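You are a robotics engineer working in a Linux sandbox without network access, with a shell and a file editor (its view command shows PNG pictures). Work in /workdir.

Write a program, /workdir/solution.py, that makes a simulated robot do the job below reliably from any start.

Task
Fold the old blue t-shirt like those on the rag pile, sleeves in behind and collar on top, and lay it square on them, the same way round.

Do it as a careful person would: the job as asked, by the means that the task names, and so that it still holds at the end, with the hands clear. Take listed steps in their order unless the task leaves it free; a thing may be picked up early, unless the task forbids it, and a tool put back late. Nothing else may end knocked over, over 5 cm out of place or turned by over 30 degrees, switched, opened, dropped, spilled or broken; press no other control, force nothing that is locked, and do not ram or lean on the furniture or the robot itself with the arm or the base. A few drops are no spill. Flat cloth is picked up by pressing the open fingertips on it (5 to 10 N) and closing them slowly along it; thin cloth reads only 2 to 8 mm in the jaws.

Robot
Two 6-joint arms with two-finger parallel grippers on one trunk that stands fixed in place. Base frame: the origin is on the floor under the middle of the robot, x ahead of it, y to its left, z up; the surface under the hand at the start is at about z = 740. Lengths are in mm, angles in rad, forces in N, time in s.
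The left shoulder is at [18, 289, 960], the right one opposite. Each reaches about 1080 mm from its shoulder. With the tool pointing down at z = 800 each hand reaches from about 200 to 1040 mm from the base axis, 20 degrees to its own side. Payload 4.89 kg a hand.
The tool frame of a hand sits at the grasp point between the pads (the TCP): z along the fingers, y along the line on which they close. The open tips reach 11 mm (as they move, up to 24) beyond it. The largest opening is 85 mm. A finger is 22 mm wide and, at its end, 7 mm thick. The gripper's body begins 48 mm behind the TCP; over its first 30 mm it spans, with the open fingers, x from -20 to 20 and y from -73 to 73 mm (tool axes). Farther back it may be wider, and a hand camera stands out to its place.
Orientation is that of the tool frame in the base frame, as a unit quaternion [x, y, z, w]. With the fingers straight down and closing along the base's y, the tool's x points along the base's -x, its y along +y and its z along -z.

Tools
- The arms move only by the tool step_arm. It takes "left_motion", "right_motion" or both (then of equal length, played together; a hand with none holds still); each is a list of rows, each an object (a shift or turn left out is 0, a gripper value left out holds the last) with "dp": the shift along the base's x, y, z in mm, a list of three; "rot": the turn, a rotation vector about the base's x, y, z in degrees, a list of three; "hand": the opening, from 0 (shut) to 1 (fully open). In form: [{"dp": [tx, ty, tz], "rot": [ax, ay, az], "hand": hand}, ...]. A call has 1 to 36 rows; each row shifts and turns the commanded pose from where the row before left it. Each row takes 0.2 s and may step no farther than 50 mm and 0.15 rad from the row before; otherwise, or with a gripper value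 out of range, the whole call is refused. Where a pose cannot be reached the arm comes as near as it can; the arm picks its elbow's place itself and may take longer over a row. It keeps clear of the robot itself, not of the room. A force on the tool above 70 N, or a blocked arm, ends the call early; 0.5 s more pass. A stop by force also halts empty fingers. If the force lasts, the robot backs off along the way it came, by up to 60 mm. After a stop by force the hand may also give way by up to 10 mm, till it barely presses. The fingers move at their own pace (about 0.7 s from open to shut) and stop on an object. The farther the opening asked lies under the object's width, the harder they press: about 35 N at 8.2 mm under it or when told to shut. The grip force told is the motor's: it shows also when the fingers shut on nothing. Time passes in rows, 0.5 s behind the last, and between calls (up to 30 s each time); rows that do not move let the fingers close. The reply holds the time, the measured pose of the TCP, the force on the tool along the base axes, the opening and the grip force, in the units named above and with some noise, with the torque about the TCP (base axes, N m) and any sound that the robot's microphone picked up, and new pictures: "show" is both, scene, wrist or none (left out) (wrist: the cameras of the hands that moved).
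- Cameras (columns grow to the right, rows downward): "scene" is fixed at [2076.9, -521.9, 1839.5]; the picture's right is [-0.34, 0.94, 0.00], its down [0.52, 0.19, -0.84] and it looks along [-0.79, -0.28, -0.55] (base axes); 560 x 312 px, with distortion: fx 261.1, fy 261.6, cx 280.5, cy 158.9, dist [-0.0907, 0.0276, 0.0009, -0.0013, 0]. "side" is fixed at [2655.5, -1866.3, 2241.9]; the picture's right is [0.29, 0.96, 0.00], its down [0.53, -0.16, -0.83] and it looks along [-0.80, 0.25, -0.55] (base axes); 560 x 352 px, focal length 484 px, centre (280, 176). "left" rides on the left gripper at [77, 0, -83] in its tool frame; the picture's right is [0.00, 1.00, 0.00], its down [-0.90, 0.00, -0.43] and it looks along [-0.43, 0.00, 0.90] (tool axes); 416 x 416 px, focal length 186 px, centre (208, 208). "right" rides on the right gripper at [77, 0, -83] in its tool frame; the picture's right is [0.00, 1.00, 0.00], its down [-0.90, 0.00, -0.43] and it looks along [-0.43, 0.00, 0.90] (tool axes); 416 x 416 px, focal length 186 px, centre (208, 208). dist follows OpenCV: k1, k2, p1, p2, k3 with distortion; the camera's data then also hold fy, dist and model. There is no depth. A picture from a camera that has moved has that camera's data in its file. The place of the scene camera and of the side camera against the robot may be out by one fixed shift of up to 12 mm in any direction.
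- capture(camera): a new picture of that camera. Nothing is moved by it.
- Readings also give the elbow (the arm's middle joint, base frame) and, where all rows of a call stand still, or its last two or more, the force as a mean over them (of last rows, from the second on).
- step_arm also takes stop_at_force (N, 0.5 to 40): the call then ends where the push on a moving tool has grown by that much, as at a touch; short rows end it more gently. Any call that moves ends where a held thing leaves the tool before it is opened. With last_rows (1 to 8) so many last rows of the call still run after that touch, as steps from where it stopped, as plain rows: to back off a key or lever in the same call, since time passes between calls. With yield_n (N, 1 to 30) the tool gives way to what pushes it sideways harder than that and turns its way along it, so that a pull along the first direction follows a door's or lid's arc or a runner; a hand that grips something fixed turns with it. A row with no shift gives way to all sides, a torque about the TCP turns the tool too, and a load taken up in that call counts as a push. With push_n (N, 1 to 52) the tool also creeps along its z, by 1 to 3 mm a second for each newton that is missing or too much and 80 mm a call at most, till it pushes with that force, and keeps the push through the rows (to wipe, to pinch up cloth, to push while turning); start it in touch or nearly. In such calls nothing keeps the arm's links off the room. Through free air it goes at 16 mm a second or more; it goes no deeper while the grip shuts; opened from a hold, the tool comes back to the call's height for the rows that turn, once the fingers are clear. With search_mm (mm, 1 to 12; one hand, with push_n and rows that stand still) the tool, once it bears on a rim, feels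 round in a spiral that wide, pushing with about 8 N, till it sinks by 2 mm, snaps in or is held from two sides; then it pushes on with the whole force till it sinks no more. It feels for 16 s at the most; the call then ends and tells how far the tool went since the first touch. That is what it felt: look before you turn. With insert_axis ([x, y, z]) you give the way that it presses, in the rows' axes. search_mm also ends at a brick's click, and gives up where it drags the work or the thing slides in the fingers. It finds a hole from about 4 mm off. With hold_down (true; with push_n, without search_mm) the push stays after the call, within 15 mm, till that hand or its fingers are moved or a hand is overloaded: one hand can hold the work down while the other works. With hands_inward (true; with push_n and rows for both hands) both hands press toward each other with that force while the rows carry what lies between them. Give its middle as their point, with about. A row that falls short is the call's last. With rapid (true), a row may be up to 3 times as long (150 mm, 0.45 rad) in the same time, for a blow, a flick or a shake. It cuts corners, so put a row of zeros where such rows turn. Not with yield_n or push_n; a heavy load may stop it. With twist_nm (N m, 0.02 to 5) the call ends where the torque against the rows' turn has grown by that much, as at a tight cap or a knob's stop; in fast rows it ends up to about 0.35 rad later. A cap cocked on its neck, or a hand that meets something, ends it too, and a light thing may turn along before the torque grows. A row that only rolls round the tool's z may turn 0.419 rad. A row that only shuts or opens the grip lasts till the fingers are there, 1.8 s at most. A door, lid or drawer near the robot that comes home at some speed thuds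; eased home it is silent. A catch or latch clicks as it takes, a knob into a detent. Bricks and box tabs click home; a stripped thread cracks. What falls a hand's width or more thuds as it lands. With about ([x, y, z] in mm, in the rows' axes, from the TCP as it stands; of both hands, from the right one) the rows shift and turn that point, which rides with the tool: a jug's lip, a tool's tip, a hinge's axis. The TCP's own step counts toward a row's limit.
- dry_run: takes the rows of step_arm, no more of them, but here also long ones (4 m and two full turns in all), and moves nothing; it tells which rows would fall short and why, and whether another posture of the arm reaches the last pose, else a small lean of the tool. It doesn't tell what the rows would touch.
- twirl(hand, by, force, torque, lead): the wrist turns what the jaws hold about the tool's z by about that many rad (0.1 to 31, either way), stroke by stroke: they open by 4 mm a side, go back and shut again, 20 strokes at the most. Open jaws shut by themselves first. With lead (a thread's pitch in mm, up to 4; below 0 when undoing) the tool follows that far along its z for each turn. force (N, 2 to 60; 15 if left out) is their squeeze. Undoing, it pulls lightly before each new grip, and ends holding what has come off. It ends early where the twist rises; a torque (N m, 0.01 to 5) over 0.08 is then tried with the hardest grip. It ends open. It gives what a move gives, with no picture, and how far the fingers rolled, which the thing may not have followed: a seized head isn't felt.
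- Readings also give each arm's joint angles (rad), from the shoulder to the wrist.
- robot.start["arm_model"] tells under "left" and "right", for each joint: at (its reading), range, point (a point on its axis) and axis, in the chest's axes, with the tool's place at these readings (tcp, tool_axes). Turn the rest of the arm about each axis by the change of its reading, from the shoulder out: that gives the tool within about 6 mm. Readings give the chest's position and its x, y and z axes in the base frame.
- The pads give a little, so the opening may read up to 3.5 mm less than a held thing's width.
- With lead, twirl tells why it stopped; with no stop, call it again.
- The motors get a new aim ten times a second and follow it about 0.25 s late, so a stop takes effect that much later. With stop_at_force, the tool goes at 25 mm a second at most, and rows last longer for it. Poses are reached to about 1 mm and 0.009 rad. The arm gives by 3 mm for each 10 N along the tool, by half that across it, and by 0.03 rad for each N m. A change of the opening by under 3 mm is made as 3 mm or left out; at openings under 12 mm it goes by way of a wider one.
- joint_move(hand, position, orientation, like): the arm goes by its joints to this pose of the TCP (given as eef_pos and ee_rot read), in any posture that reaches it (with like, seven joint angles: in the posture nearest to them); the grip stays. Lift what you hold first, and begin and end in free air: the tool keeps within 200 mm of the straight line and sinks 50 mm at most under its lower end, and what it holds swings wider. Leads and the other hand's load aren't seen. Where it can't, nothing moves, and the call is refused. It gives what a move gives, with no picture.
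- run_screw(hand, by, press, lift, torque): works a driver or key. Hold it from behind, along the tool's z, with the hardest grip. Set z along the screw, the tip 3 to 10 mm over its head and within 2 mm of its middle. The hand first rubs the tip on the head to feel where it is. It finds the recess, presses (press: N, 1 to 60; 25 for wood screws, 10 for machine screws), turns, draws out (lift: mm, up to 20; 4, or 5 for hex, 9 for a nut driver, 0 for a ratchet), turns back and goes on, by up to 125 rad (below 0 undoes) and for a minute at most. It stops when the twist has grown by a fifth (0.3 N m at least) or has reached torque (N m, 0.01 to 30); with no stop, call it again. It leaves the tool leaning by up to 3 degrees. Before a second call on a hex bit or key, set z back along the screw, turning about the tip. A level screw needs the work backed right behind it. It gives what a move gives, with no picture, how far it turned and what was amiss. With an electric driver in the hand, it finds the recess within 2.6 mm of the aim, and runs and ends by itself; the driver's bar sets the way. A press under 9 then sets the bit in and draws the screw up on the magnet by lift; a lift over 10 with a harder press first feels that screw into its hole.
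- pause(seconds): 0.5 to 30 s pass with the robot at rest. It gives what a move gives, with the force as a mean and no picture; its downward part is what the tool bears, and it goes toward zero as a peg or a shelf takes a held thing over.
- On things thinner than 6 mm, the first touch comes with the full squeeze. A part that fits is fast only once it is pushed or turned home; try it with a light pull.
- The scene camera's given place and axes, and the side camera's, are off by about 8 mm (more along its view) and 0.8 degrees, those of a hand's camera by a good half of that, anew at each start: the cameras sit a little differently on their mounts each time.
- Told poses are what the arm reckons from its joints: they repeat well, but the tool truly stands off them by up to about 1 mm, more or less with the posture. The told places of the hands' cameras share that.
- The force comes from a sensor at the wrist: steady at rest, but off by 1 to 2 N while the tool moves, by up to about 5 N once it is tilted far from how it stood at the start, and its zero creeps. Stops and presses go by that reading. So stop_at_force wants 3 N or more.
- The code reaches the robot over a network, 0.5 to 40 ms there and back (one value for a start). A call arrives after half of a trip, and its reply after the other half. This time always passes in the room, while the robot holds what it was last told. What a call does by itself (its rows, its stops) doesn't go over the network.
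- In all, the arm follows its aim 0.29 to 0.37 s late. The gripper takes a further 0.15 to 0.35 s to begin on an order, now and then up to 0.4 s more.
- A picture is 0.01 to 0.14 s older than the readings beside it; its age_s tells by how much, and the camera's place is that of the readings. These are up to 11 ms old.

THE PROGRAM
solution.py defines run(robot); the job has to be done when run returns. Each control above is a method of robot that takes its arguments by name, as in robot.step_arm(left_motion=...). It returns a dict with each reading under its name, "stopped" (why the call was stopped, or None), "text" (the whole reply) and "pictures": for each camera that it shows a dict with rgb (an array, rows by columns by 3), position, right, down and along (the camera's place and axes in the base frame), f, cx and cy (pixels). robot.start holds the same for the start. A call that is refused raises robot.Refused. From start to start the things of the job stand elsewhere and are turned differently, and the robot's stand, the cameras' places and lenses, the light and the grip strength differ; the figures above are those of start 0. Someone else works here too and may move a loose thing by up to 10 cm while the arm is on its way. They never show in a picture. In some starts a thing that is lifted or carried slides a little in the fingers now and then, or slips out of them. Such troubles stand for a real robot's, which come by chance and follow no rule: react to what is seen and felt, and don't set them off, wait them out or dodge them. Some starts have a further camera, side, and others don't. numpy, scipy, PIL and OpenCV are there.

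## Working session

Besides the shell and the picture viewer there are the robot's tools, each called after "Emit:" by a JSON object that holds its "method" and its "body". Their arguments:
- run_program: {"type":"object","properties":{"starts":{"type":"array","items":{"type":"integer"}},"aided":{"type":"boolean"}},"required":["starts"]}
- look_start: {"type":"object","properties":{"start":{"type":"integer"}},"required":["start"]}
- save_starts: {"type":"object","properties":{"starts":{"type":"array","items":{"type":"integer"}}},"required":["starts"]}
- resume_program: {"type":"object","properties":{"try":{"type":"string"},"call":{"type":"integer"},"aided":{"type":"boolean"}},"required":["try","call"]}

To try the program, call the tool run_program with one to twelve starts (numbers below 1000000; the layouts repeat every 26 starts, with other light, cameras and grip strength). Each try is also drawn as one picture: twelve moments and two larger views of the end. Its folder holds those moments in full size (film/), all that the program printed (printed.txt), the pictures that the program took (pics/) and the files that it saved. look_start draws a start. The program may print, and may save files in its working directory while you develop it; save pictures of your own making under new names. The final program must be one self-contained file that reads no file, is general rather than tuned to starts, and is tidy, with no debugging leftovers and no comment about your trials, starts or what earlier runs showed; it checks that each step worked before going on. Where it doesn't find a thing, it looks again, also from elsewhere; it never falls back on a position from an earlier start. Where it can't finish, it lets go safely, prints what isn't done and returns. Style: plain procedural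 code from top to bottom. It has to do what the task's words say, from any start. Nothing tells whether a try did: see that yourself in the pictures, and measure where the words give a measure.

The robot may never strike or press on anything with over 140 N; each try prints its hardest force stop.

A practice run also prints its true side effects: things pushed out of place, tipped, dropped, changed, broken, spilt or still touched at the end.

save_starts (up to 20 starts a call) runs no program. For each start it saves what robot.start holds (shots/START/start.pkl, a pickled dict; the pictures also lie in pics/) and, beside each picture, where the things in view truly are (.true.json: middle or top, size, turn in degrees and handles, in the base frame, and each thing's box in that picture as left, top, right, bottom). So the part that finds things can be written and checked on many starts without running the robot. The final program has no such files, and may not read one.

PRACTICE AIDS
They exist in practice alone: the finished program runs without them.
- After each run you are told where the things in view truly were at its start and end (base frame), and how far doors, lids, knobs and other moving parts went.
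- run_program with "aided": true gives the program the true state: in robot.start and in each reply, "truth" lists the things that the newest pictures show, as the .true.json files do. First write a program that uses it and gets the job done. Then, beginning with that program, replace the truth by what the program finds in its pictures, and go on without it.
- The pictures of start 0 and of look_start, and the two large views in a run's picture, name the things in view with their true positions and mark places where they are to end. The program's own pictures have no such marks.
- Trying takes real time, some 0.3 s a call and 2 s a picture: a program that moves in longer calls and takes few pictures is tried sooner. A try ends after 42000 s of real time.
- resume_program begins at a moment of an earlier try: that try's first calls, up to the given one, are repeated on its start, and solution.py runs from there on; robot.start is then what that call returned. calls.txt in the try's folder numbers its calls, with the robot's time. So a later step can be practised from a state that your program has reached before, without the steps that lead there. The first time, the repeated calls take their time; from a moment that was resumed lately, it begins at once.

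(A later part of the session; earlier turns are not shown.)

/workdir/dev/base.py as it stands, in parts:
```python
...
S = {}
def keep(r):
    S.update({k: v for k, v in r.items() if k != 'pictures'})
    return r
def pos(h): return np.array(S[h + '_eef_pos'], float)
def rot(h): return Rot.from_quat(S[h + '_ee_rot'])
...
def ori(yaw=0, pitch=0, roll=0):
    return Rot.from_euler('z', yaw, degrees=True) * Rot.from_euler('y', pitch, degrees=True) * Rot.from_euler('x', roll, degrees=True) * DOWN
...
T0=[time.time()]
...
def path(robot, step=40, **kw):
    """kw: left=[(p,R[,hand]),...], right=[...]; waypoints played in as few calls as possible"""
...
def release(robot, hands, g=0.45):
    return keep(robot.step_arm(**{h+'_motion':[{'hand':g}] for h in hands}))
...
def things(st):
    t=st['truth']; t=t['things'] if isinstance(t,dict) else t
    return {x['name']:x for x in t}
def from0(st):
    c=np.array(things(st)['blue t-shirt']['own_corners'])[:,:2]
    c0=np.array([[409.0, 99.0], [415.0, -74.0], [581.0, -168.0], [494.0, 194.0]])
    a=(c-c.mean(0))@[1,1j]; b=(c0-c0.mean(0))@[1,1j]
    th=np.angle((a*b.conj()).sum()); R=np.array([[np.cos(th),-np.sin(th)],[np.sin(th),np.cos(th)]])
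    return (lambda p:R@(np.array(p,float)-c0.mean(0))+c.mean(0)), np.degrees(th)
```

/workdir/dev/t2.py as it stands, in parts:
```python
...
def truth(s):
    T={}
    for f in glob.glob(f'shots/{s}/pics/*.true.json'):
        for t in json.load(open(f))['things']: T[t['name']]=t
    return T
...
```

```bash
cd /workdir; cat dev/see.py; cat dev/t1.py dev/t2.py dev/t3.py dev/orth.py dev/mont.py
```

```text
import numpy as np
import cv2
from scipy import ndimage
from scipy.optimize import least_squares
from scipy.spatial.transform import Rotation as Rot

HANDS = ("left", "right")
X0, Y0, RES, NX, NY = 150.0, -850.0, 2.0, 550, 850   # the map of the bench: rows along x, columns along y
FINGER_ROW = 226                                     # below this row a hand's own fingers are in its picture
CUFF, SLEEVE, SPAN = 115, 140, 545
state = {"bench": 740.0, "wood": {}, "near": 0, "mount": {h: np.zeros(6) for h in HANDS}}


def camera(pic, mount=None):
    m = state["mount"][pic["hand"]] if mount is None else mount
    axes = np.array([pic["right"], pic["down"], pic["along"]], float).T
    return np.array(pic["position"], float) + axes @ m[:3], axes @ Rot.from_rotvec(m[3:] / 400).as_matrix()


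def to_pixel(pic, pts):
    p, axes = camera(pic)
    c = (pts - p) @ axes
    depth = np.where(c[..., 2] > 10, c[..., 2], 1e-3)
    return np.stack([pic["f"] * c[..., 0] / depth + pic["cx"], pic["f"] * c[..., 1] / depth + pic["cy"]], -1)


def to_plane(pic, uv, z, mount=None):
    p, axes = camera(pic, mount)
    ray = np.c_[(uv[:, 0] - pic["cx"]) / pic["f"], (uv[:, 1] - pic["cy"]) / pic["f"], np.ones(len(uv))] @ axes.T
    return p[:2] + ray[:, :2] * ((z - p[2]) / ray[:, 2])[:, None]


def xy_of(cells):
    return np.asarray(cells, float) * RES + [X0, Y0]


def cell_of(xy):
    return (np.asarray(xy, float) - [X0, Y0]) / RES


def top_view(pic, z):
    x, y = np.meshgrid(X0 + RES * np.arange(NX), Y0 + RES * np.arange(NY), indexing="ij")
    uv = to_pixel(pic, np.stack([x, y, np.full_like(x, z)], -1)).clip(-9, 9999).astype(np.float32)
    u, v = uv[..., 0], uv[..., 1]
    between = (np.abs(u - pic["cx"]) < pic.get("gap", 0) * 0.8 - 18) & (v < 310)
    seen = (u > 1) & (u < pic["rgb"].shape[1] - 2) & (v > 1) & ((v < FINGER_ROW) | between)
    return cv2.remap(pic["rgb"], u, v, cv2.INTER_LINEAR), seen


def tones(rgb):
    """Warmth (red over blue) and lightness, as logarithms."""
    c = np.log(cv2.GaussianBlur(rgb.astype(np.float32), (0, 0), 0.7) + 6)
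    return c[..., 0] - c[..., 2], c.mean(-1)


def learn_wood(pic):
    """The bench's tones in this camera: the commonest among the warm, middling pixels."""
    warm, light = tones(pic["rgb"][:FINGER_ROW])
    some = (warm > np.percentile(warm, 55)) & (light > 3.5)
    state["wood"][pic["hand"]] = np.median(warm[some]) - 0.04, np.median(light[some])


def bench_map(pics, z):
    """Warmth and lightness against the wood on the level z, averaged over the pictures that see each spot."""
    total, count = np.zeros((2, NX, NY), np.float32), np.zeros((NX, NY), np.float32)
    for pic in pics:
        rgb, seen = top_view(pic, z)
        total += (np.array(tones(rgb)) - np.array(state["wood"][pic["hand"]], np.float32)[:, None, None]) * seen
        count += seen
    warm, light = total / np.maximum(count, 1)
    return warm, light, count > 0


def largest(mask):
    labels, n = ndimage.label(ndimage.binary_opening(mask, iterations=2))
    if n == 0:
        return np.zeros_like(mask)
    return ndimage.binary_fill_holes(labels == 1 + np.bincount(labels.ravel())[1:].argmax())


def outline(mask):
    """The mask's border in the base frame, anticlockwise from above, one point a millimetre."""
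    c = max(cv2.findContours(mask.astype(np.uint8), cv2.RETR_EXTERNAL, cv2.CHAIN_APPROX_NONE)[0], key=len)
    p = ndimage.gaussian_filter1d(xy_of(c[:, 0, ::-1]), 1.2, axis=0, mode="wrap")
    if np.sum(p[:, 0] * np.roll(p[:, 1], -1) - p[:, 1] * np.roll(p[:, 0], -1)) < 0:
        p = p[::-1]
    p = np.vstack([p, p[:1]])
    s = np.r_[0, np.cumsum(np.linalg.norm(np.diff(p, axis=0), axis=1))]
    return np.c_[np.interp(np.arange(int(s[-1])), s, p[:, 0]), np.interp(np.arange(int(s[-1])), s, p[:, 1])]


def blue_mask(pics, z):
    warm, light, seen = bench_map(pics, z)
    blue = (warm < -0.55) & (light > -0.9) & seen
    x = X0 + RES * np.arange(NX)[:, None]
    return largest(ndimage.binary_closing(blue & (x > state["near"] - 40), iterations=2)), seen


def unit(v):
    return np.asarray(v, float) / np.linalg.norm(v)


def across(v):
    return np.array([-v[1], v[0]])


def straight_run(line, i, way):
    """How far the outline runs straight from point i."""
    for n in range(30, 300, 4):
        pts = line[(i + way * np.arange(4, n)) % len(line)]
        if np.abs((pts - pts[0]) @ across(unit(pts[-1] - pts[0]))).max() > 6:
            break
    return n


def find_sleeves(line):
    """The two sleeve tips: square corners, each with a cuff on one side and a long edge that runs towards the other."""
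    back, ahead = np.roll(line, 50, 0) - line, np.roll(line, -50, 0) - line
    angle = np.degrees(np.arctan2(ahead[:, 0] * back[:, 1] - ahead[:, 1] * back[:, 0], (ahead * back).sum(1))) % 360
    corners = np.flatnonzero((angle == ndimage.minimum_filter1d(angle, 61, mode="wrap")) & (angle < 115) & (angle > 60))
    runs = {(i, way): straight_run(line, i, way) for i in corners for way in (1, -1)}

    def fault(i, way):
        return abs(angle[i] - 86) / 15 + abs(runs[i, -way] - CUFF) / 25 + max(0, SLEEVE - runs[i, way]) / 15

    pairs = [(fault(r, 1) + fault(l, -1), l, r) for r in corners for l in corners if 2 * SLEEVE < (l - r) % len(line) < 1.2 * SPAN]
    if not pairs or min(pairs)[0] > 5:
        return None
    print('   sleeve pairs', np.round(sorted(pairs)[:3], 1).tolist())
    return dict(zip(HANDS, min(pairs)[1:]))


def bench_edges(pics):
    """The x of the bench's near and far edge."""
    warm, light, seen = bench_map(pics, state["bench"])
    wood = np.where(seen & (warm > -0.55), np.clip(warm, -0.2, 0) + 0.2 * np.clip(light + 0.4, -1, 0), np.nan)
    wood = np.ma.masked_invalid(wood[:, int(cell_of([0, -200])[1]):int(cell_of([0, 380])[1])])
    profile = np.ma.median(wood, axis=1).filled(-0.3)
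    inside = ndimage.binary_closing(profile > -0.11, iterations=6)
    rows = np.flatnonzero(largest(np.tile(inside[:, None], 9))[:, 4])
    return xy_of([rows[0], 0])[0], xy_of([rows[-1], 0])[0]


def grain(rgb):
    g = np.log(rgb.astype(np.float32).mean(-1) + 10)
    return cv2.GaussianBlur(g, (0, 0), 0.8) - cv2.GaussianBlur(g, (0, 0), 4)


def matches(a, b, z, area):
    """Pixels of two pictures that show the same spots of a level surface."""
    (ia, ma), (ib, mb) = a["view"], b["view"]
    half, reach = 16, 13
    ok = ndimage.minimum_filter(ma & area, 2 * half + 3) & ndimage.minimum_filter(mb, 2 * (half + reach) + 3, mode="constant")
    cells = np.argwhere(ok[::14, ::14]) * 14
    pa, pb = [], []
    for r, c in cells[:: 1 + len(cells) // 90]:
        s = cv2.matchTemplate(ib[r - half - reach:r + half + reach + 1, c - half - reach:c + half + reach + 1],
                              ia[r - half:r + half + 1, c - half:c + half + 1], cv2.TM_CCOEFF_NORMED)
        i, j = np.unravel_index(s.argmax(), s.shape)
        if s[i, j] > 0.55 and 0 < i < 2 * reach and 0 < j < 2 * reach:
            di = 0.5 * (s[i - 1, j] - s[i + 1, j]) / (s[i - 1, j] - 2 * s[i, j] + s[i + 1, j] - 1e-9)
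            dj = 0.5 * (s[i, j - 1] - s[i, j + 1]) / (s[i, j - 1] - 2 * s[i, j] + s[i, j + 1] - 1e-9)
            pa.append([*xy_of([r, c]), z])
            pb.append([*xy_of([r + i + di - reach, c + j + dj - reach]), z])
    return (to_pixel(a, np.array(pa)), to_pixel(b, np.array(pb))) if pa else None


def calibrate(pics):
    z = state["bench"]
    for p in pics:
        rgb, seen = top_view(p, z)
        p["view"] = grain(rgb), seen
        p["wood"] = cv2.blur(tones(rgb)[0], (5, 5)) > state["wood"][p["hand"]][0] - 0.17
    pairs = [(a, b, matches(a, b, z, a["wood"])) for i, a in enumerate(pics) for b in pics[:i]]
    pairs = [q for q in pairs if q[2] is not None]

    def misfit(v):
        m = dict(zip(HANDS, v.reshape(2, 6)))
        return np.concatenate([(to_plane(a, ua, z, m[a["hand"]]) - to_plane(b, ub, z, m[b["hand"]])).ravel()
                               for a, b, (ua, ub) in pairs] + [v / 4])

    fit = least_squares(misfit, np.zeros(12), loss="soft_l1", f_scale=1.0)
    state["mount"] = dict(zip(HANDS, fit.x.reshape(2, 6)))
    return len(fit.fun)//2, np.median(np.abs(misfit(np.zeros(12)))), np.median(np.abs(fit.fun))
import pickle,time,sys
sys.path.insert(0,'dev')
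from see import *
np.set_printoptions(precision=1,suppress=True,linewidth=200)
def loadpics(s):
    pics=[]
    for k in range(4):
        r=pickle.load(open(f'runs/008_start{s}/s{k}.pkl','rb'))
        for h in HANDS: pics.append(dict(r['pictures'][h],hand=h))
    return pics
ST=[1,2,5,6,7,8,9,11,15,18,20,24]
if __name__=='__main__':
  ims=[]
  for s in ST:
    pics=loadpics(s); state['mount']={h:np.zeros(6) for h in HANDS}
    t=time.time(); print(s,calibrate(pics),state['mount'],round(time.time()-t,1))
    acc=np.zeros((NX,NY,3));w=np.zeros((NX,NY,1))
    for p in pics[2:6]:
        im,m=top_view(p,742); acc+=im*m[...,None]; w+=m[...,None]
    ims.append(cv2.resize((acc/np.maximum(w,1)).astype('u1'),None,fx=0.6,fy=0.6,interpolation=cv2.INTER_AREA))
  cv2.imwrite('dev/m.png',np.vstack([np.hstack(ims[i:i+3]) for i in range(0,12,3)])[...,::-1])
from t1 import *
import json,glob
def truth(s):
    T={}
    for f in glob.glob(f'shots/{s}/pics/*.true.json'):
        for t in json.load(open(f))['things']: T[t['name']]=t
    return T
if __name__=='__main__':
  for s in ST:
    pics=loadpics(s); T=truth(s)
    r=pickle.load(open(f'runs/008_start{s}/s2.pkl','rb'))
    sx=[t for t in r['truth']['things'] if 'sign' in t['name']] if isinstance(r['truth'],dict) else [t for t in r['truth'] if 'sign' in t['name']]
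    edge=(sx[0]['centre'][0] if sx else T['cardboard sign']['centre'][0])-531
    for p in pics[4:6]:
        im,m=top_view(p,742)
        c=np.log(cv2.GaussianBlur(im,(0,0),1.5).astype('f4')+6); rb=c[...,0]-c[...,2]; rg=c[...,0]-c[...,1]; L=c.mean(-1)
        x,y=np.meshgrid(X0+RES*np.arange(NX),Y0+RES*np.arange(NY),indexing='ij')
        b=T['blue t-shirt']['centre'];w=T['folded white t-shirt']['centre']
        db=np.hypot(x-b[0],y-b[1]);dw=np.hypot(x-w[0],y-w[1])
        regs=dict(wood=(x>edge+20)&(x<edge+680)&(db>260)&(dw>230)&(y>-250)&(y<360),floor=(x<edge-15)&(x>edge-70),blue=db<100,white=dw<80)
        o=''
        for k,q in regs.items():
            q=q&m
            if q.sum()>50: o+=f' {k} rb'+'%5.2f %5.2f %5.2f'%tuple(np.percentile(rb[q],[2,50,98]))+' rg%5.2f %5.2f %5.2f'%tuple(np.percentile(rg[q],[2,50,98]))+' L%.1f |'%np.median(L[q])
        print(s,p['hand'][0],o)
from t2 import *
ims=[]
for s in ST:
    pics=loadpics(s); state['mount']={h:np.zeros(6) for h in HANDS}; T=truth(s)
    for p in pics: p['gap']=85
    for p in pics[4:6]: learn_wood(p)
    c=calibrate(pics)
    state['near'],far=bench_edges(pics[2:6])
    m,seen=blue_mask(pics[2:8],743)
    line=outline(m); sl=find_sleeves(line)
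    oc=np.array(T['blue t-shirt']['own_corners'])[:,:2]
    print(s,c[0],np.round(list(state['wood'].values()),2).tolist(),'edges',state['near'],far,'err L',line[sl['left']]-oc[3],'R',line[sl['right']]-oc[2])
    warm,light,seen=bench_map(pics[2:6],742)
    im=np.dstack([np.clip(warm*300+150,0,255)]*3).astype('u1')
    for q in line[::3]: r,cc=cell_of(q); cv2.circle(im,(int(cc),int(r)),1,(255,0,0),-1)
    for h in HANDS: r,cc=cell_of(line[sl[h]]); cv2.circle(im,(int(cc),int(r)),7,(0,255,0) if h=='left' else (0,0,255),2)
    ims.append(cv2.resize(im,None,fx=0.6,fy=0.6,interpolation=cv2.INTER_AREA))
cv2.imwrite('dev/m.png',np.vstack([np.hstack(ims[i:i+3]) for i in range(0,12,3)])[...,::-1])
import sys, json, numpy as np, cv2
sys.path.insert(0,'/workdir/dev')
from ov import proj
def load(f):
    c=json.load(open(f[:-4]+'.json')); c['rgb']=cv2.imread(f); return c
def ortho(c,z,x0,x1,y0,y1,res=1.0,grid=True):
    # picture as the hand camera sees it: rows = +x, columns = +y
    X,Y=np.meshgrid(np.arange(x0,x1,res),np.arange(y0,y1,res),indexing='ij')
    u,v=proj(c,np.stack([X,Y,0*X+z],-1).astype(float))
    im=cv2.remap(c['rgb'],u.astype('f4'),v.astype('f4'),cv2.INTER_CUBIC)
    if grid:
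        o=im.copy()
        for x in range(int(np.ceil(x0/100))*100,int(x1),100):
            r=int((x-x0)/res); cv2.line(o,(0,r),(im.shape[1],r),(255,255,255),1); cv2.putText(im,str(x),(2,r-2),0,0.4,(0,255,255),1);cv2.putText(o,str(x),(2,r-2),0,0.4,(0,255,255),1)
        for y in range(int(np.ceil(y0/100))*100,int(y1),100):
            r=int((y-y0)/res); cv2.line(o,(r,0),(r,im.shape[0]),(255,255,255),1); cv2.putText(im,str(y),(r+2,12),0,0.4,(0,255,255),1);cv2.putText(o,str(y),(r+2,12),0,0.4,(0,255,255),1)
        im=cv2.addWeighted(im,0.75,o,0.25,0)
    return im
if __name__=='__main__':
    z,x0,x1,y0,y1,res=map(float,sys.argv[1].split(','))
    cols=int(sys.argv[2])
    ims=[]
    for f in sys.argv[3:]:
        im=ortho(load(f),z,x0,x1,y0,y1,res); cv2.putText(im,f.split('/')[1]+' '+f.split('/')[-1][:-4],(30,im.shape[0]-6),0,0.5,(0,255,255),1); ims.append(im)
    cols=min(cols,len(ims))
    while len(ims)%cols: ims.append(ims[0]*0)
    cv2.imwrite('/workdir/dev/m.png',np.vstack([np.hstack(ims[i:i+cols]) for i in range(0,len(ims),cols)]))
import sys, cv2, numpy as np, glob
def mont(files,out,cols=4,scale=1.0):
    ims=[]
    for f in files:
        im=cv2.imread(f); im=cv2.resize(im,None,fx=scale,fy=scale,interpolation=cv2.INTER_CUBIC if scale>1 else cv2.INTER_AREA)
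        cv2.putText(im,'/'.join(f.split('/')[-1:])[:-4],(3,14),0,0.5,(0,255,255),1); ims.append(im)
    H=max(i.shape[0] for i in ims); W=max(i.shape[1] for i in ims)
    rows=(len(ims)+cols-1)//cols
    M=np.zeros((rows*H,min(cols,len(ims))*W,3),'u1')
    for k,i in enumerate(ims): M[k//cols*H:k//cols*H+i.shape[0],k%cols*W:k%cols*W+i.shape[1]]=i
    cv2.imwrite(out,M)
if __name__=='__main__':
    mont(sys.argv[4:],sys.argv[1],int(sys.argv[2]),float(sys.argv[3]))
```

```bash
cd /workdir; ls runs/007_start3 runs/007_start3/pics runs/007_start3/film; cat runs/007_start3/calls.txt; cat runs/007_start3/printed.txt | cut -c1-260; ls runs/007_start3/*.py; cat solution.py | tail -40
```

```text
runs/007_start3:
calls.txt
film
film.png
pics
printed.txt
solution.py

runs/007_start3/film:
00_0s.png
01_0s.png
02_12s.png
03_12s.png
04_12s.png
05_21s.png
06_21s.png
07_27s.png
08_27s.png
09_27s.png
10_28s.png
11_28s.png

runs/007_start3/pics:
000_left.json
000_left.png
000_right.json
000_right.png
000_scene.json
000_scene.png
000_side.json
000_side.png
002_left.json
002_left.png
003_right.json
003_right.png
007_left.json
007_left.png
008_right.json
008_right.png
010_left.json
010_left.png
011_right.json
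011_right.png
014_left.json
014_left.png
015_right.json
015_right.png
019_left.json
019_left.png
1 2.9 s step_arm
2 3.0 s capture
3 3.0 s capture
4 4.2 s step_arm
5 12.5 s step_arm
6 12.5 s capture
7 12.5 s capture
8 16.6 s step_arm
9 16.6 s capture
10 16.6 s capture
11 21.4 s step_arm
12 21.4 s capture
13 21.5 s capture
14 23.0 s step_arm
15 27.4 s step_arm
16 27.5 s capture
[near] t=2.9 real=12 l: p=[603.6, 68.7, 767.6] F=[0.4, -0.4, 0.4] gap=38.1 g=0.1 r: p=[621.4, -104.5, 766.9] F=[0.1, 0.1, 0.7] gap=38.4 g=0.0 stopped= None
    TRUE {'centre': [494.0, -52.0, 753.0], 'corners': [[346.0, -19.0, 743.0], [588.0, -209.0, 742.0], [682.0, -38.0, 752.0], [544.0, 175.0, 742.0]], 'top_z': 790.0, 'own_corners': [[459.0, 84.0, 742.0], [445.0, -88.0, 741.0], [597.0, -201.0, 741.0], [554.0, 16
[press] t=4.2 real=35 l: p=[603.9, 68.5, 764.6] F=[0.3, 0.3, 4.7] gap=38.4 g=0.5 r: p=[621.6, -104.3, 764.8] F=[-1.2, -0.6, 6.6] gap=38.7 g=1.2 stopped= None
[pinched] t=12.5 real=220 l: p=[603.6, 68.4, 766.3] F=[-0.2, -0.9, 4.9] gap=3.9 g=6.5 r: p=[622.0, -104.3, 766.2] F=[-0.7, -0.6, 4.0] gap=3.6 g=7.2 stopped= None
    TRUE {'centre': [503.0, -50.0, 752.0], 'corners': [[345.0, -20.0, 743.0], [419.0, -180.0, 757.0], [691.0, -24.0, 742.0], [559.0, 174.0, 742.0]], 'top_z': 789.0, 'own_corners': [[460.0, 86.0, 742.0], [446.0, -87.0, 742.0], [611.0, -198.0, 741.0], [569.0, 16
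[far] t=16.6 real=293 l: p=[869.4, 220.2, 1213.2] F=[-5.3, -3.3, -0.7] gap=3.9 g=6.4 r: p=[868.8, -140.5, 1213.1] F=[0.7, 0.5, -2.3] gap=3.6 g=7.2 stopped= None
    TRUE {'centre': [894.0, 45.0, 1044.0], 'corners': [[869.0, 281.0, 1097.0], [895.0, -190.0, 1104.0], [939.0, -176.0, 1136.0], [929.0, 260.0, 1124.0]], 'top_z': 1255.0, 'own_corners': [[887.0, 201.0, 788.0], [893.0, -125.0, 794.0], [941.0, -166.0, 1150.0], [
[laid] t=21.4 real=401 l: p=[460.5, 220.4, 771.0] F=[-5.3, -3.0, -0.2] gap=3.9 g=5.6 r: p=[460.8, -140.3, 770.2] F=[1.1, -0.1, -1.8] gap=3.6 g=6.6 stopped= None
    TRUE {'centre': [627.0, 46.0, 746.0], 'corners': [[527.0, -227.0, 751.0], [863.0, -134.0, 752.0], [875.0, 214.0, 752.0], [541.0, 312.0, 745.0]], 'top_z': 805.0, 'own_corners': [[870.0, 217.0, 742.0], [861.0, -131.0, 742.0], [530.0, -215.0, 763.0], [551.0, 
[open] t=23.0 real=431 l: p=[460.4, 220.5, 771.1] F=[-4.4, -0.4, 1.6] gap=33.9 g=0.1 r: p=[460.6, -140.1, 770.2] F=[1.6, -2.1, -0.1] gap=34.8 g=0.1 stopped= None
[look] t=27.4 real=457 l: p=[726.4, 48.2, 1069.2] F=[2.2, 0.7, 0.0] gap=85.2 g=0.0 r: p=[499.8, -400.4, 1049.7] F=[-0.6, 0.7, 0.3] gap=85.2 g=0.0 stopped= None
     left hand out of reach, approached as far as the arm can: row 17 (row 17: joint 3 at its end (1 is at the shoulder); short by 19.0 mm and 0.07 rad)
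    TRUE {'centre': [623.0, 54.0, 743.0], 'corners': [[506.0, 326.0, 746.0], [502.0, -206.0, 745.0], [855.0, -133.0, 752.0], [878.0, 214.0, 752.0]], 'top_z': 763.0, 'own_corners': [[874.0, 216.0, 742.0], [853.0, -131.0, 742.0], [502.0, -205.0, 754.0], [506.0, 
runs/007_start3/solution.py
            row = {'dp': (a / n).tolist(), 'rot': np.degrees(b / n).tolist()}
            if len(T[h][i]) > 2: row['hand'] = T[h][i][2]
            rows[h] += [row] * n
            cur[h] = (np.array(T[h][i][0], float), T[h][i][1])
    n = len(next(iter(rows.values())))
    for k in range(0, n, 36):
        r = keep(robot.step_arm(**{h + '_motion': rows[h][k:k + 36] for h in T}, **kw))
    return r
def pinch(robot, hands, g0=0.5, force=7, settle=3, n=5):
    e={'dp':[0,0,-0.01]}
    rows=[e]*settle+[dict(e,hand=float(g)) for g in np.linspace(g0,0.16,n+1)[1:]]+[dict(e,hand=0.0)]*4
    return keep(robot.step_arm(**{h+'_motion':rows for h in hands},push_n=force))
def release(robot, hands, g=0.45):
    return keep(robot.step_arm(**{h+'_motion':[{'hand':g}] for h in hands}))
def mk(**k): return k
def pinch(robot, hands, g0=0.5, force=7, n=5):
    keep(robot.step_arm(**{h+'_motion':[{}]*2 for h in hands},push_n=force)); log('press')
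    gs=np.linspace(g0,0.16,n+1)
    ext=lambda g:24-13*g*g
    rows=[{'dp':[0,0,0.8*float(ext(b)-ext(a))],'hand':float(b)} for a,b in zip(gs[:-1],gs[1:])]+[{'dp':[0,0,0.1],'hand':0.0}]*3
    return keep(robot.step_arm(**{h+'_motion':rows for h in hands}))
def things(st):
    t=st['truth']; t=t['things'] if isinstance(t,dict) else t
    return {x['name']:x for x in t}
def from0(st):
    c=np.array(things(st)['blue t-shirt']['own_corners'])[:,:2]
    c0=np.array([[409.0, 99.0], [415.0, -74.0], [581.0, -168.0], [494.0, 194.0]])
    a=(c-c.mean(0))@[1,1j]; b=(c0-c0.mean(0))@[1,1j]
    th=np.angle((a*b.conj()).sum()); R=np.array([[np.cos(th),-np.sin(th)],[np.sin(th),np.cos(th)]])
    return (lambda p:R@(np.array(p,float)-c0.mean(0))+c.mean(0)), np.degrees(th)
import os
def run(robot):
    keep(robot.start)
    print(os.getcwd(), os.listdir('.'))
    def shot(name,r):
        pickle.dump({k:v for k,v in r.items()},open(name+'.pkl','wb'))
    shot('s0',robot.start)
    r=path(robot,step=48,left=[([500,230,1170],ori(0),1)],right=[([500,-300,1170],ori(0),1)],show='wrist');log('a');shot('s1',r)
    r=path(robot,step=48,left=[([680,200,1130],ori(-80),1)],right=[([680,-280,1130],ori(80),1)],show='wrist');log('b');shot('s2',r)
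    r=path(robot,step=48,left=[([580,250,980],ori(-50),1)],right=[([580,-180,980],ori(60),1)],show='wrist');log('c');shot('s3',r)
```

View /workdir/start0/pics/000_scene.png

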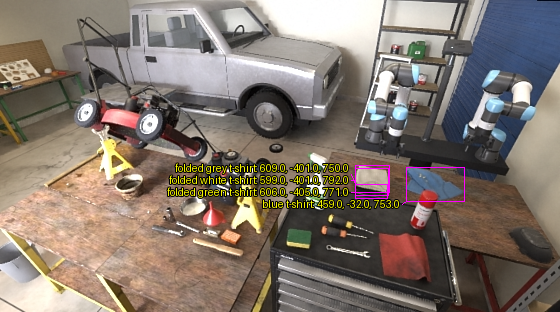

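```bash
cd /workdir; sed -n '/^def from0/,$p' runs/007_start3/solution.py; python3 dev/mont.py dev/m.png 3 1.0 runs/007_start3/pics/002_left.png runs/007_start3/pics/007_left.png runs/007_start3/pics/010_left.png runs/007_start3/pics/014_left.png runs/007_start3/pics/015_right.png runs/007_start3/pics/019_left.png
```

```text
def from0(st):
    c=np.array(things(st)['blue t-shirt']['own_corners'])[:,:2]
    c0=np.array([[409.0, 99.0], [415.0, -74.0], [581.0, -168.0], [494.0, 194.0]])
    a=(c-c.mean(0))@[1,1j]; b=(c0-c0.mean(0))@[1,1j]
    th=np.angle((a*b.conj()).sum()); R=np.array([[np.cos(th),-np.sin(th)],[np.sin(th),np.cos(th)]])
    return (lambda p:R@(np.array(p,float)-c0.mean(0))+c.mean(0)), np.degrees(th)
def run(robot):
    keep(robot.start)
    f,th=from0(robot.start)
    x0=round(S['left_eef_pos'][0])
    nl=np.array([0.72,0.69]); nr=np.array([0.97,-0.22])
    if x0==547: eL,eR,w=(586,88),(607,-72),335
    elif x0==643: eL,eR,w=(565,110),(607,-72),360
    else: eL,eR,w=(510,172),(591,-145),500
    L=f(np.array(eL)-nl*14);R=f(np.array(eR)-nr*14)
    oL=ori(-46+th);oR=ori(77+th)
    path(robot,step=48,left=[([*L,820],oL,0.45),([*L,767],oL)],right=[([*R,820],oR,0.45),([*R,767],oR)]);log('near')
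    cap(robot,'left','right')
    pinch(robot,['left','right'],0.45);log('pinched')
    cap(robot,'left','right')
    yc=40
    def both(x,z,p,w=w): 
        P=Rot.from_euler('y',p,degrees=True)
        return dict(left=([x,yc+w/2,z],P*ori(-90)),right=([x,yc-w/2,z],P*ori(90)))
    P=[dict(left=([*L,810],oL),right=([*R,810],oR)),both(650,1050,0,w-40),both(870,1215,-45)]
    path(robot,step=40,left=[p['left'] for p in P],right=[p['right'] for p in P]);log('far')
    cap(robot,'left','right')
    P=[both(900,1170,-50),both(660,930,-50),both(510,800,-50),both(460,770,-50)]
    path(robot,step=35,left=[p['left'] for p in P],right=[p['right'] for p in P]);log('laid')
    cap(robot,'left','right')
    release(robot,['left','right'],0.4);log('open')
    P=[both(435,795,-45),both(450,880,-20)]
    path(robot,step=48,left=[p['left'] for p in P]+[([740,yc,1080],ori(0,20),1)],right=[p['right'] for p in P]+[([500,-400,1050],ori(45),1)]);log('look')
    cap(robot,'left')
```

View /workdir/dev/m.png

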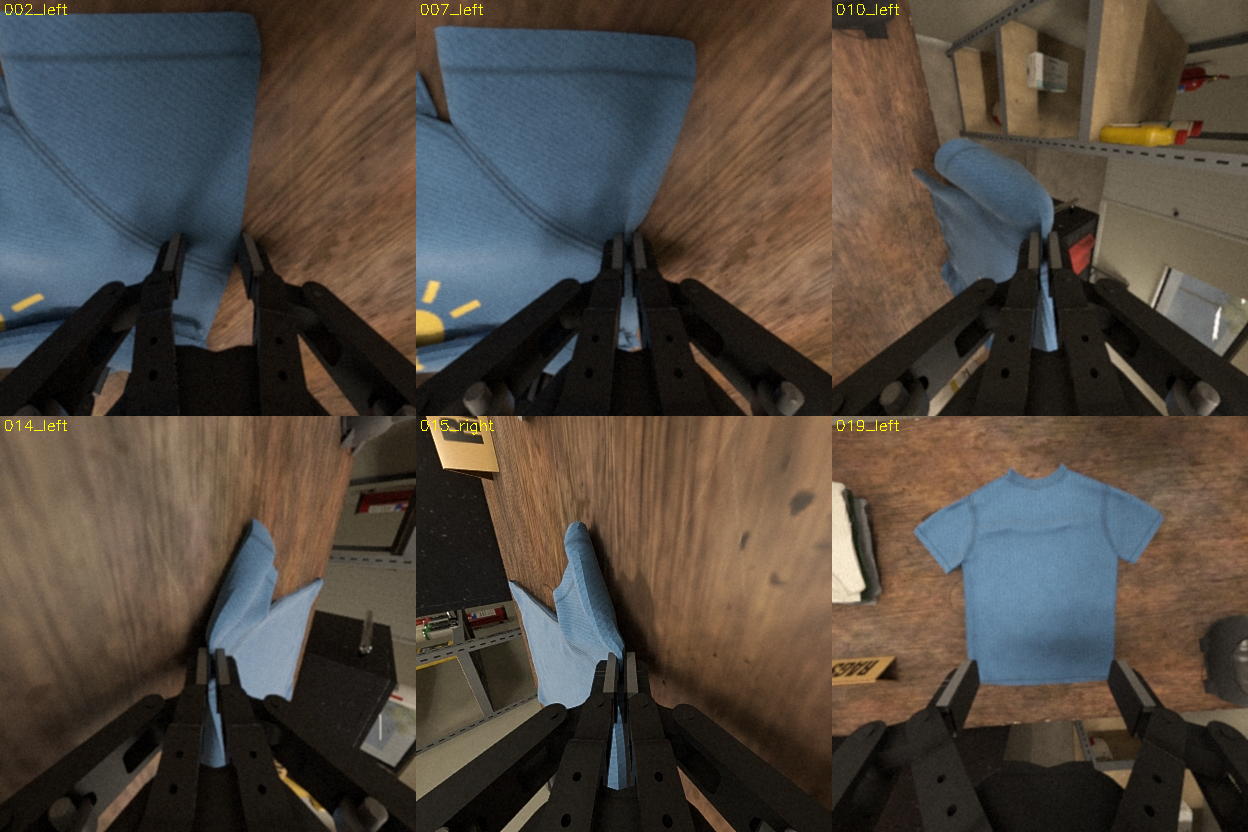

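View /workdir/runs/007_start3/film.png

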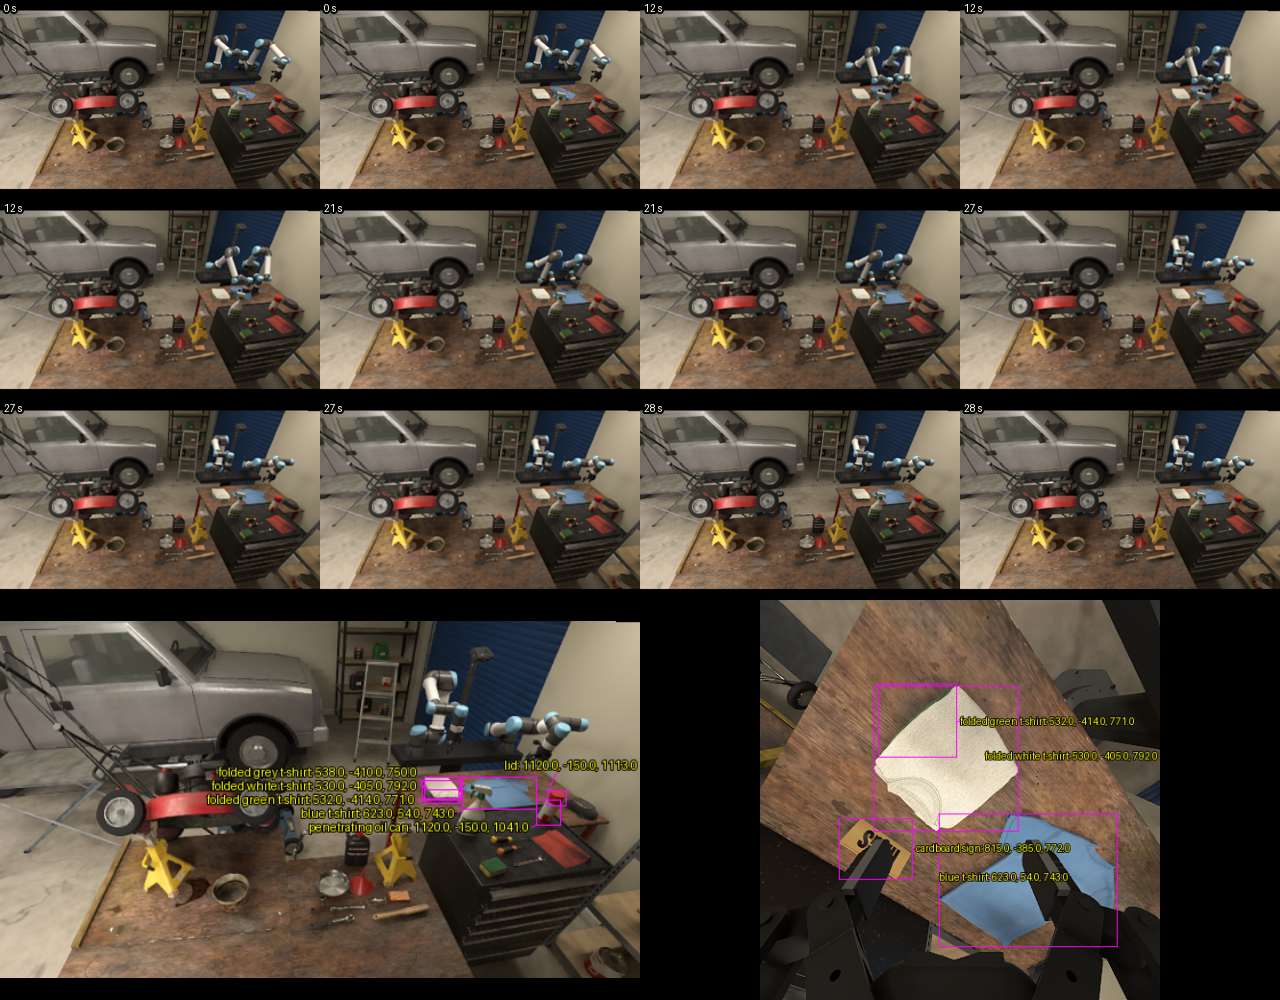

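```bash
cd /workdir; cat > dev/t4.py <<'E'
from t2 import *
for s in range(26):
    T=truth(s)
    w=T['folded white t-shirt']; b=T['blue t-shirt']; sg=T.get('cardboard sign'); kp=[t for n,t in T.items() if 'knee' in n]
    if s==0: print(w,b,sg,kp)
    c=np.array(w['centre'][:2]); 
    print(s,'near',sg['centre'][0]-531 if sg else None,'pile',c,{k:v for k,v in w.items() if k in('turn','yaw','turn_deg')},'sign',sg['centre'][:2] if sg else None,'knee',kp[0]['centre'][:2] if kp else None,'blue',b['centre'][:2])
E
python3 dev/t4.py; ls runs/008_start1/pics | head -30; python3 dev/orth.py 802,350,800,-560,-110,0.75 2 runs/008_start1/pics/00[2-4]_right.png runs/008_start9/pics/00[2-4]_right.png 2>&1 | tail -1
```

```text
{'name': 'folded white t-shirt', 'centre': [599.0, -401.0, 792.0], 'size': [215.0, 244.0, 21.0], 'yaw': -88.0, 'tilt': 0, 'foot_top_z': [781.0, 802.0], 'box': [0, 176, 30, 233]} {'name': 'blue t-shirt', 'centre': [459.0, -32.0, 753.0], 'corners': [[311.0, -29.0, 744.0], [572.0, -177.0, 742.0], [644.0, 6.0, 754.0], [482.0, 199.0, 743.0]], 'top_z': 791.0, 'own_corners': [[409.0, 99.0, 742.0], [415.0, -74.0, 741.0], [581.0, -168.0, 741.0], [494.0, 194.0, 742.0]], 'lies_open': 0.44, 'neck': [606.0, 17.0, 758.0], 'box': [39, 19, 242, 200]} {'name': 'cardboard sign', 'centre': [816.0, -435.0, 772.0], 'size': [160.0, 66.0, 65.0], 'yaw': -90.0, 'tilt': 0, 'foot_top_z': [740.0, 805.0], 'box': [0, 244, 46, 271]} []
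0 near 285.0 pile [ 599. -401.] {'yaw': -88.0} sign [816.0, -435.0] knee None blue [459.0, -32.0]
1 near None pile [ 614. -366.] {'yaw': -108.0} sign None knee None blue [675.0, 16.0]
2 near 235.0 pile [ 455. -304.] {'yaw': -83.0} sign [766.0, -285.0] knee [800.0, 605.0] blue [493.0, 92.0]
3 near None pile [ 530. -405.] {'yaw': -94.0} sign None knee [850.0, 505.0] blue [493.0, -52.0]
4 near 284.0 pile [ 534. -420.] {'yaw': -89.0} sign [815.0, -435.0] knee None blue [495.0, -35.0]
5 near 285.0 pile [ 538. -470.] {'yaw': -64.0} sign [816.0, -435.0] knee None blue [541.0, -32.0]
6 near 335.0 pile [ 649. -359.] {'yaw': -96.0} sign [866.0, -435.0] knee None blue [577.0, -84.0]
7 near 435.0 pile [ 636. -308.] {'yaw': -80.0} sign [966.0, -385.0] knee None blue [639.0, -31.0]
8 near 334.0 pile [ 628. -234.] {'yaw': -117.0} sign [865.0, -285.0] knee [900.0, 605.0] blue [581.0, 114.0]
9 near 385.0 pile [ 689. -432.] {'yaw': -65.0} sign [916.0, -435.0] knee [950.0, 455.0] blue [573.0, -92.0]
10 near 285.0 pile [ 504. -361.] {'yaw': -75.0} sign [816.0, -435.0] knee None blue [518.0, 7.0]
11 near 385.0 pile [ 651. -440.] {'yaw': -71.0} sign [916.0, -435.0] knee None blue [654.0, -103.0]
12 near 335.0 pile [ 600. -328.] {'yaw': -90.0} sign [866.0, -335.0] knee None blue [576.0, 69.0]
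13 near 285.0 pile [ 508. -431.] {'yaw': -72.0} sign [816.0, -385.0] knee [850.0, 505.0] blue [530.0, -19.0]
14 near 285.0 pile [ 459. -425.] {'yaw': -81.0} sign [816.0, -385.0] knee None blue [537.0, 28.0]
15 near 334.0 pile [ 603. -465.] {'yaw': -95.0} sign [865.0, -435.0] knee [900.0, 455.0] blue [531.0, -31.0]
16 near 285.0 pile [ 495. -410.] {'yaw': -102.0} sign [816.0, -435.0] knee None blue [451.0, -20.0]
17 near 334.0 pile [ 616. -338.] {'yaw': -110.0} sign [865.0, -335.0] knee None blue [536.0, 6.0]
18 near None pile [ 684. -291.] {'yaw': -74.0} sign None knee None blue [689.0, 72.0]
19 near 385.0 pile [ 584. -423.] {'yaw': -104.0} sign [916.0, -385.0] knee None blue [597.0, -30.0]
20 near None pile [ 620. -331.] {'yaw': -95.0} sign None knee None blue [652.0, -83.0]
21 near 285.0 pile [ 576. -355.] {'yaw': -66.0} sign [816.0, -435.0] knee [850.0, 455.0] blue [507.0, -5.0]
22 near 285.0 pile [ 560. -294.] {'yaw': -98.0} sign [816.0, -335.0] knee [850.0, 555.0] blue [475.0, 55.0]
23 near 335.0 pile [ 644. -357.] {'yaw': -88.0} sign [866.0, -385.0] knee None blue [589.0, 14.0]
24 near 284.0 pile [ 490. -416.] {'yaw': -98.0} sign [815.0, -435.0] knee None blue [532.0, -103.0]
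25 near 335.0 pile [ 554. -395.] {'yaw': -95.0} sign [866.0, -385.0] knee None blue [576.0, -35.0]
000_left.json
000_left.png
000_right.json
000_right.png
000_scene.json
000_scene.png
000_side.json
000_side.png
001_left.json
001_left.png
001_right.json
001_right.png
002_left.json
002_left.png
002_right.json
002_right.png
003_left.json
003_left.png
003_right.json
003_right.png
```

View /workdir/dev/m.png

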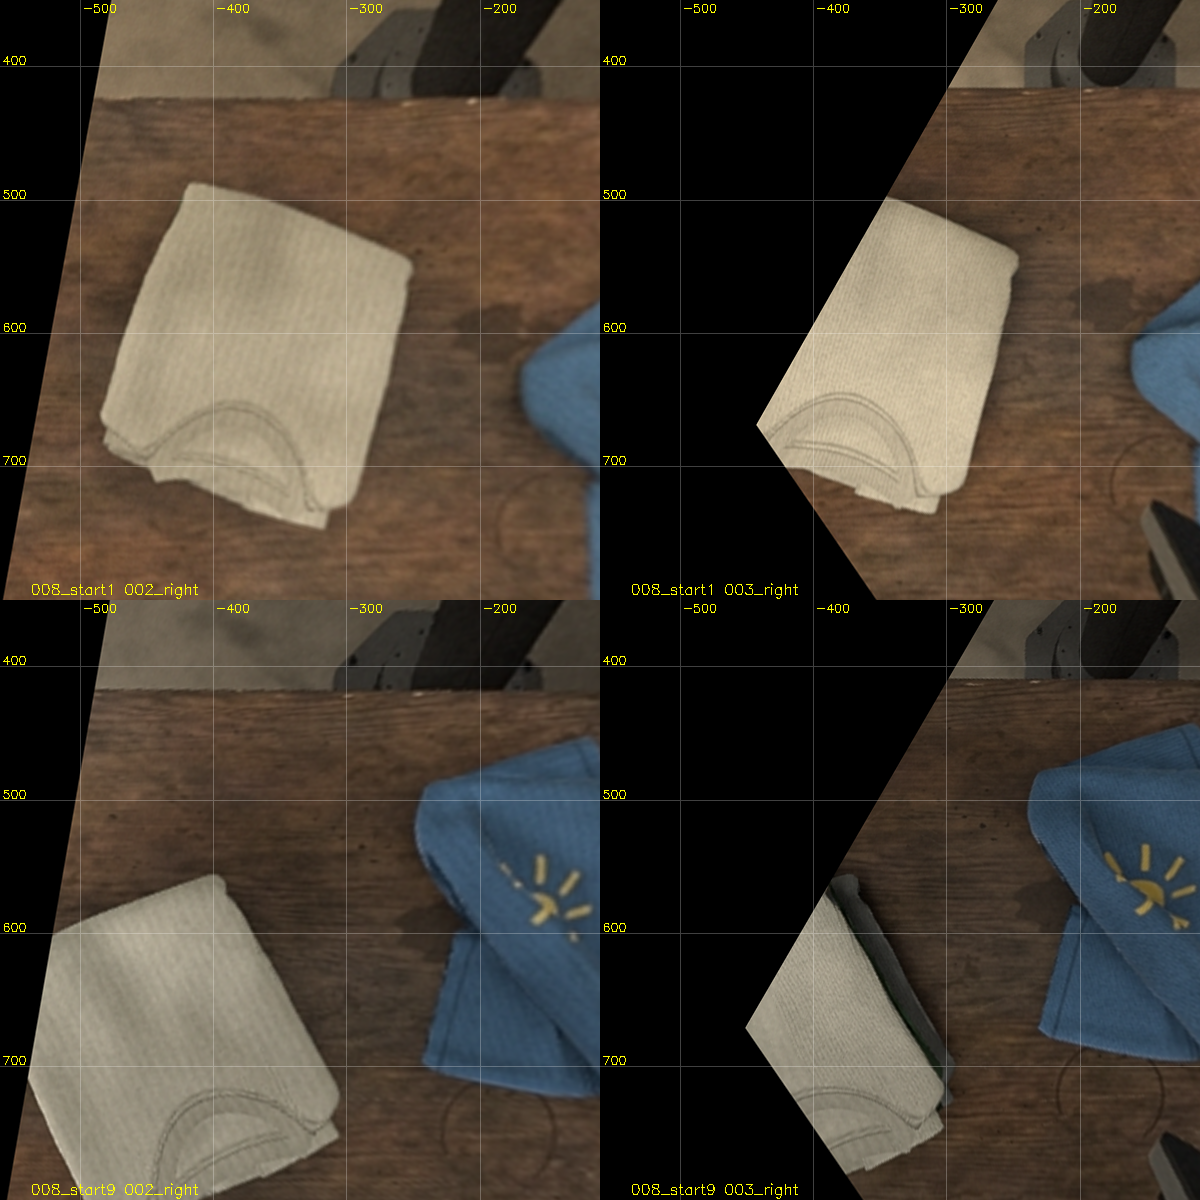

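```bash
cd /workdir; cat > dev/base2.py <<'E'

import os, re
BENCH=740.; TIP=24.
def startno(): return int(re.search(r'start(\d+)',os.getcwd()).group(1))
def log(tag):
    extra=[l[:160] for l in S['text'].split('\n') if l.strip() and not l.startswith(('clock','left_','right_','chest','left joints','right joints','truth'))]
    print(f"[{tag}] t={S['clock']:.1f} real={time.time()-T0[0]:.0f}", *[f"{h[0]}:{np.round(S[h+'_eef_pos']).astype(int).tolist()} Fz={S[h+'_force'][2]} gap={S[h+'_finger_gap']} g={S[h+'_grip_force']}" for h in ('left','right')], S.get('stopped') or '', *extra)
def unit(v): return np.asarray(v,float)/np.linalg.norm(v)
def yaw_for(n,pref=0):
    y=np.degrees(np.arctan2(n[1],n[0]))-90
    return (y-pref+90)%180-90+pref
def close(robot,inward,g0,kind):
    """inward: hand -> unit xy vector pointing onto the cloth"""
    hands=list(inward)
    keep(robot.step_arm(**{h+'_motion':[{}]*2 for h in hands},push_n=7))
    if kind==1:
        rows={h:[{'hand':0.0}] for h in hands}
    else:
        n=5
        rows={h:[{'dp':[*(np.array(inward[h])*g0[h]*85/2/n).tolist(),0.3],'hand':float(g0[h]*(1-k/n))} for k in range(1,n+1)]+[{}]*2 for h in hands}
    keep(robot.step_arm(**{h+'_motion':rows[h] for h in hands})); log('closed%d'%kind)
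def shirt_frame(r):
    c=np.array(things(r)['blue t-shirt']['own_corners'])[:,:2]
    c0=np.array([[478,172],[478,-172],[113,-268],[113,268.]])
    a=(c-c.mean(0))@[1,1j]; b=(c0-c0.mean(0))@[1,1j]
    th=np.angle((a*b.conj()).sum()); R=np.array([[np.cos(th),-np.sin(th)],[np.sin(th),np.cos(th)]])
    print('   corners',c.tolist(),'th',round(np.degrees(th),1),'open',things(r)['blue t-shirt'].get('lies_open'))
    return (lambda p:R@(np.array(p,float)-c0.mean(0))+c.mean(0)), R, c
def save(name,r): pickle.dump(r,open(name+'.pkl','wb'))
PARK={'left':([520,430,1000],ori(-30)),'right':([520,-400,1000],ori(30))}
def look(robot,name,yc=40,x=640):
    r=path(robot,step=48,left=[([x,yc+230,1120],ori(-75),1)],right=[([x,yc-230,1120],ori(75),1)],show='wrist'); save(name,r); log(name)
    return r
def spread(robot,kind,yc=40,w=360):
    f,th=from0(robot.start)
    nl=np.array([0.72,0.69]); nr=np.array([0.97,-0.22])
    eL,eR=(565,110),(607,-72)
    L=f(np.array(eL)-nl*14);R=f(np.array(eR)-nr*14)
    oL=ori(-46+th);oR=ori(77+th)
    path(robot,step=48,left=[([*L,820],oL,0.45),([*L,767],oL)],right=[([*R,820],oR,0.45),([*R,767],oR)])
    close(robot,dict(left=f(-nl)-f([0,0]),right=f(-nr)-f([0,0])),dict(left=.45,right=.45),kind)
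    def both(x,z,p,w=w):
        P=Rot.from_euler('y',p,degrees=True)
        return dict(left=([x,yc+w/2,z],P*ori(-90),0),right=([x,yc-w/2,z],P*ori(90),0))
    P=[dict(left=([*L,810],oL,0),right=([*R,810],oR,0)),both(650,1050,0,w-40),both(860,1215,-45)]
    path(robot,step=40,left=[p['left'] for p in P],right=[p['right'] for p in P]);log('far')
    P=[both(885,1180,-50),both(660,930,-50),both(510,800,-50),both(460,770,-50)]
    path(robot,step=35,left=[p['left'] for p in P],right=[p['right'] for p in P]);log('laid')
    release(robot,['left','right'],0.4)
    P=[both(435,795,-45),both(450,880,-20)]
    path(robot,step=48,left=[p['left'][:2] for p in P],right=[p['right'][:2] for p in P])
def fold_side(robot,F,RM,side,grips,apex=75,lean=35,slant=0,vf=107,kind=2,tag='',low=13):
    """grips: hand -> (u,v,normal angle deg in left-side coords,bite,pitch)"""
    sg=np.array([1,side])
    d=np.array([np.cos(np.radians(slant)),-np.sin(np.radians(slant))]); nrm=np.array([-d[1],d[0]]); p0=np.array([100.,vf])
    W={};inw={};g0={};arc={}
    for h,(u,v,a,bite,pitch) in grips.items():
        n=np.array([np.cos(np.radians(a)),np.sin(np.radians(a))]); gap=bite+6
        e=np.array([u,v],float); tcp=F((e-n*(bite-gap/2))*sg); nw=RM@(n*sg)
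        y0=yaw_for(nw,0 if 30<a<150 else -side*60); n1=n-2*(n@nrm)*nrm; y1=yaw_for(RM@(n1*sg),y0)
        o=ori(y0,pitch); zt=o.apply([0,0,1]); tip=np.array([*tcp,BENCH+3+11*abs(np.sin(np.radians(pitch)))])
        W[h]=[(tip-TIP*zt+[0,0,60],o,gap/85),(tip-TIP*zt,o)]; inw[h]=-nw; g0[h]=gap/85
        m=e-n*bite; R=(m-p0)@nrm; foot=m-R*nrm
        arc[h]=[]
        for phi,t in((45,.5),(90,1),(135,.5),(180,0)):
            s=t*(apex-vf); k=1-0.2*abs(np.sin(np.radians(2*phi)))
            q=foot+nrm*(s+(R-s)*k*np.cos(np.radians(phi))); hh=(R-s)*k*np.sin(np.radians(phi))+low*phi/180+3
            o=ori(y0+(y1-y0)*phi/180,pitch,side*lean*max(0,phi-45)/135)
            arc[h].append((np.array([*F(q*sg),BENCH+hh+11*abs(np.sin(np.radians(pitch)))])-TIP*o.apply([0,0,1]),o,0))
    for h in PARK:
        if h not in W: W[h]=[PARK[h]]*2
    W={h:[(np.array([*w[0][0][:2],900.]),*w[0][1:])]+w if h in grips else [w[0]]+w for h,w in W.items()}
    path(robot,step=48,**W); log(tag+'near')
    close(robot,inw,g0,kind)
    r=path(robot,step=30,show='wrist',**arc); log(tag+'over')
    release(robot,list(grips),0.35)
    path(robot,step=30,**{h:[(pos(h)-40*rot(h).apply([0,0,1]),rot(h)),(pos(h)-40*rot(h).apply([0,0,1])+[0,0,90],ori())] for h in grips})
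E
cat dev/base.py dev/base2.py > solution.py; cat >> solution.py <<'E'
MID=(159,242.5,56.4,33,0); LOW=(186,224.6,56.4,30,0); TOP=(101,250,152.7,33,0)
def run(robot):
    keep(robot.start); k=startno()//26
    spread(robot,1+k%2)
    r=look(robot,'flat'); F,RM,c=shirt_frame(r)
    HEM=lambda b=33,p=-12,u=440:(u,172,90,b,p)
    V=[dict(g=[MID]),dict(g=[LOW]),dict(g=[LOW],slant=4),dict(g=[LOW],apex=45),dict(g=[(240,173,90,33,0)],apex=40),dict(g=[(300,173,90,33,0)],apex=30),
       dict(g=[MID,HEM()],lean=0),dict(g=[MID,HEM()]),dict(g=[MID,HEM(24)],apex=60),dict(g=[TOP,HEM()],lean=20),dict(g=[MID],apex=45,slant=4),dict(g=[MID,HEM(24)],apex=85,vf=100,lean=45)]
    for side,v in((1,V[k]),(-1,V[(k+6)%12])):
        v=dict(v); g=v.pop('g'); own,other=('left','right')[::side]
        grips={own:g[0]} if len(g)==1 else {other:g[0],own:g[1]}
        fold_side(robot,F,RM,side,grips,kind=2 if side>0 else 1,tag=own[0],**v)
        look(robot,'side'+own[0])
E
python3 -c "import ast;ast.parse(open('solution.py').read())"
```

```text
(no output)
```

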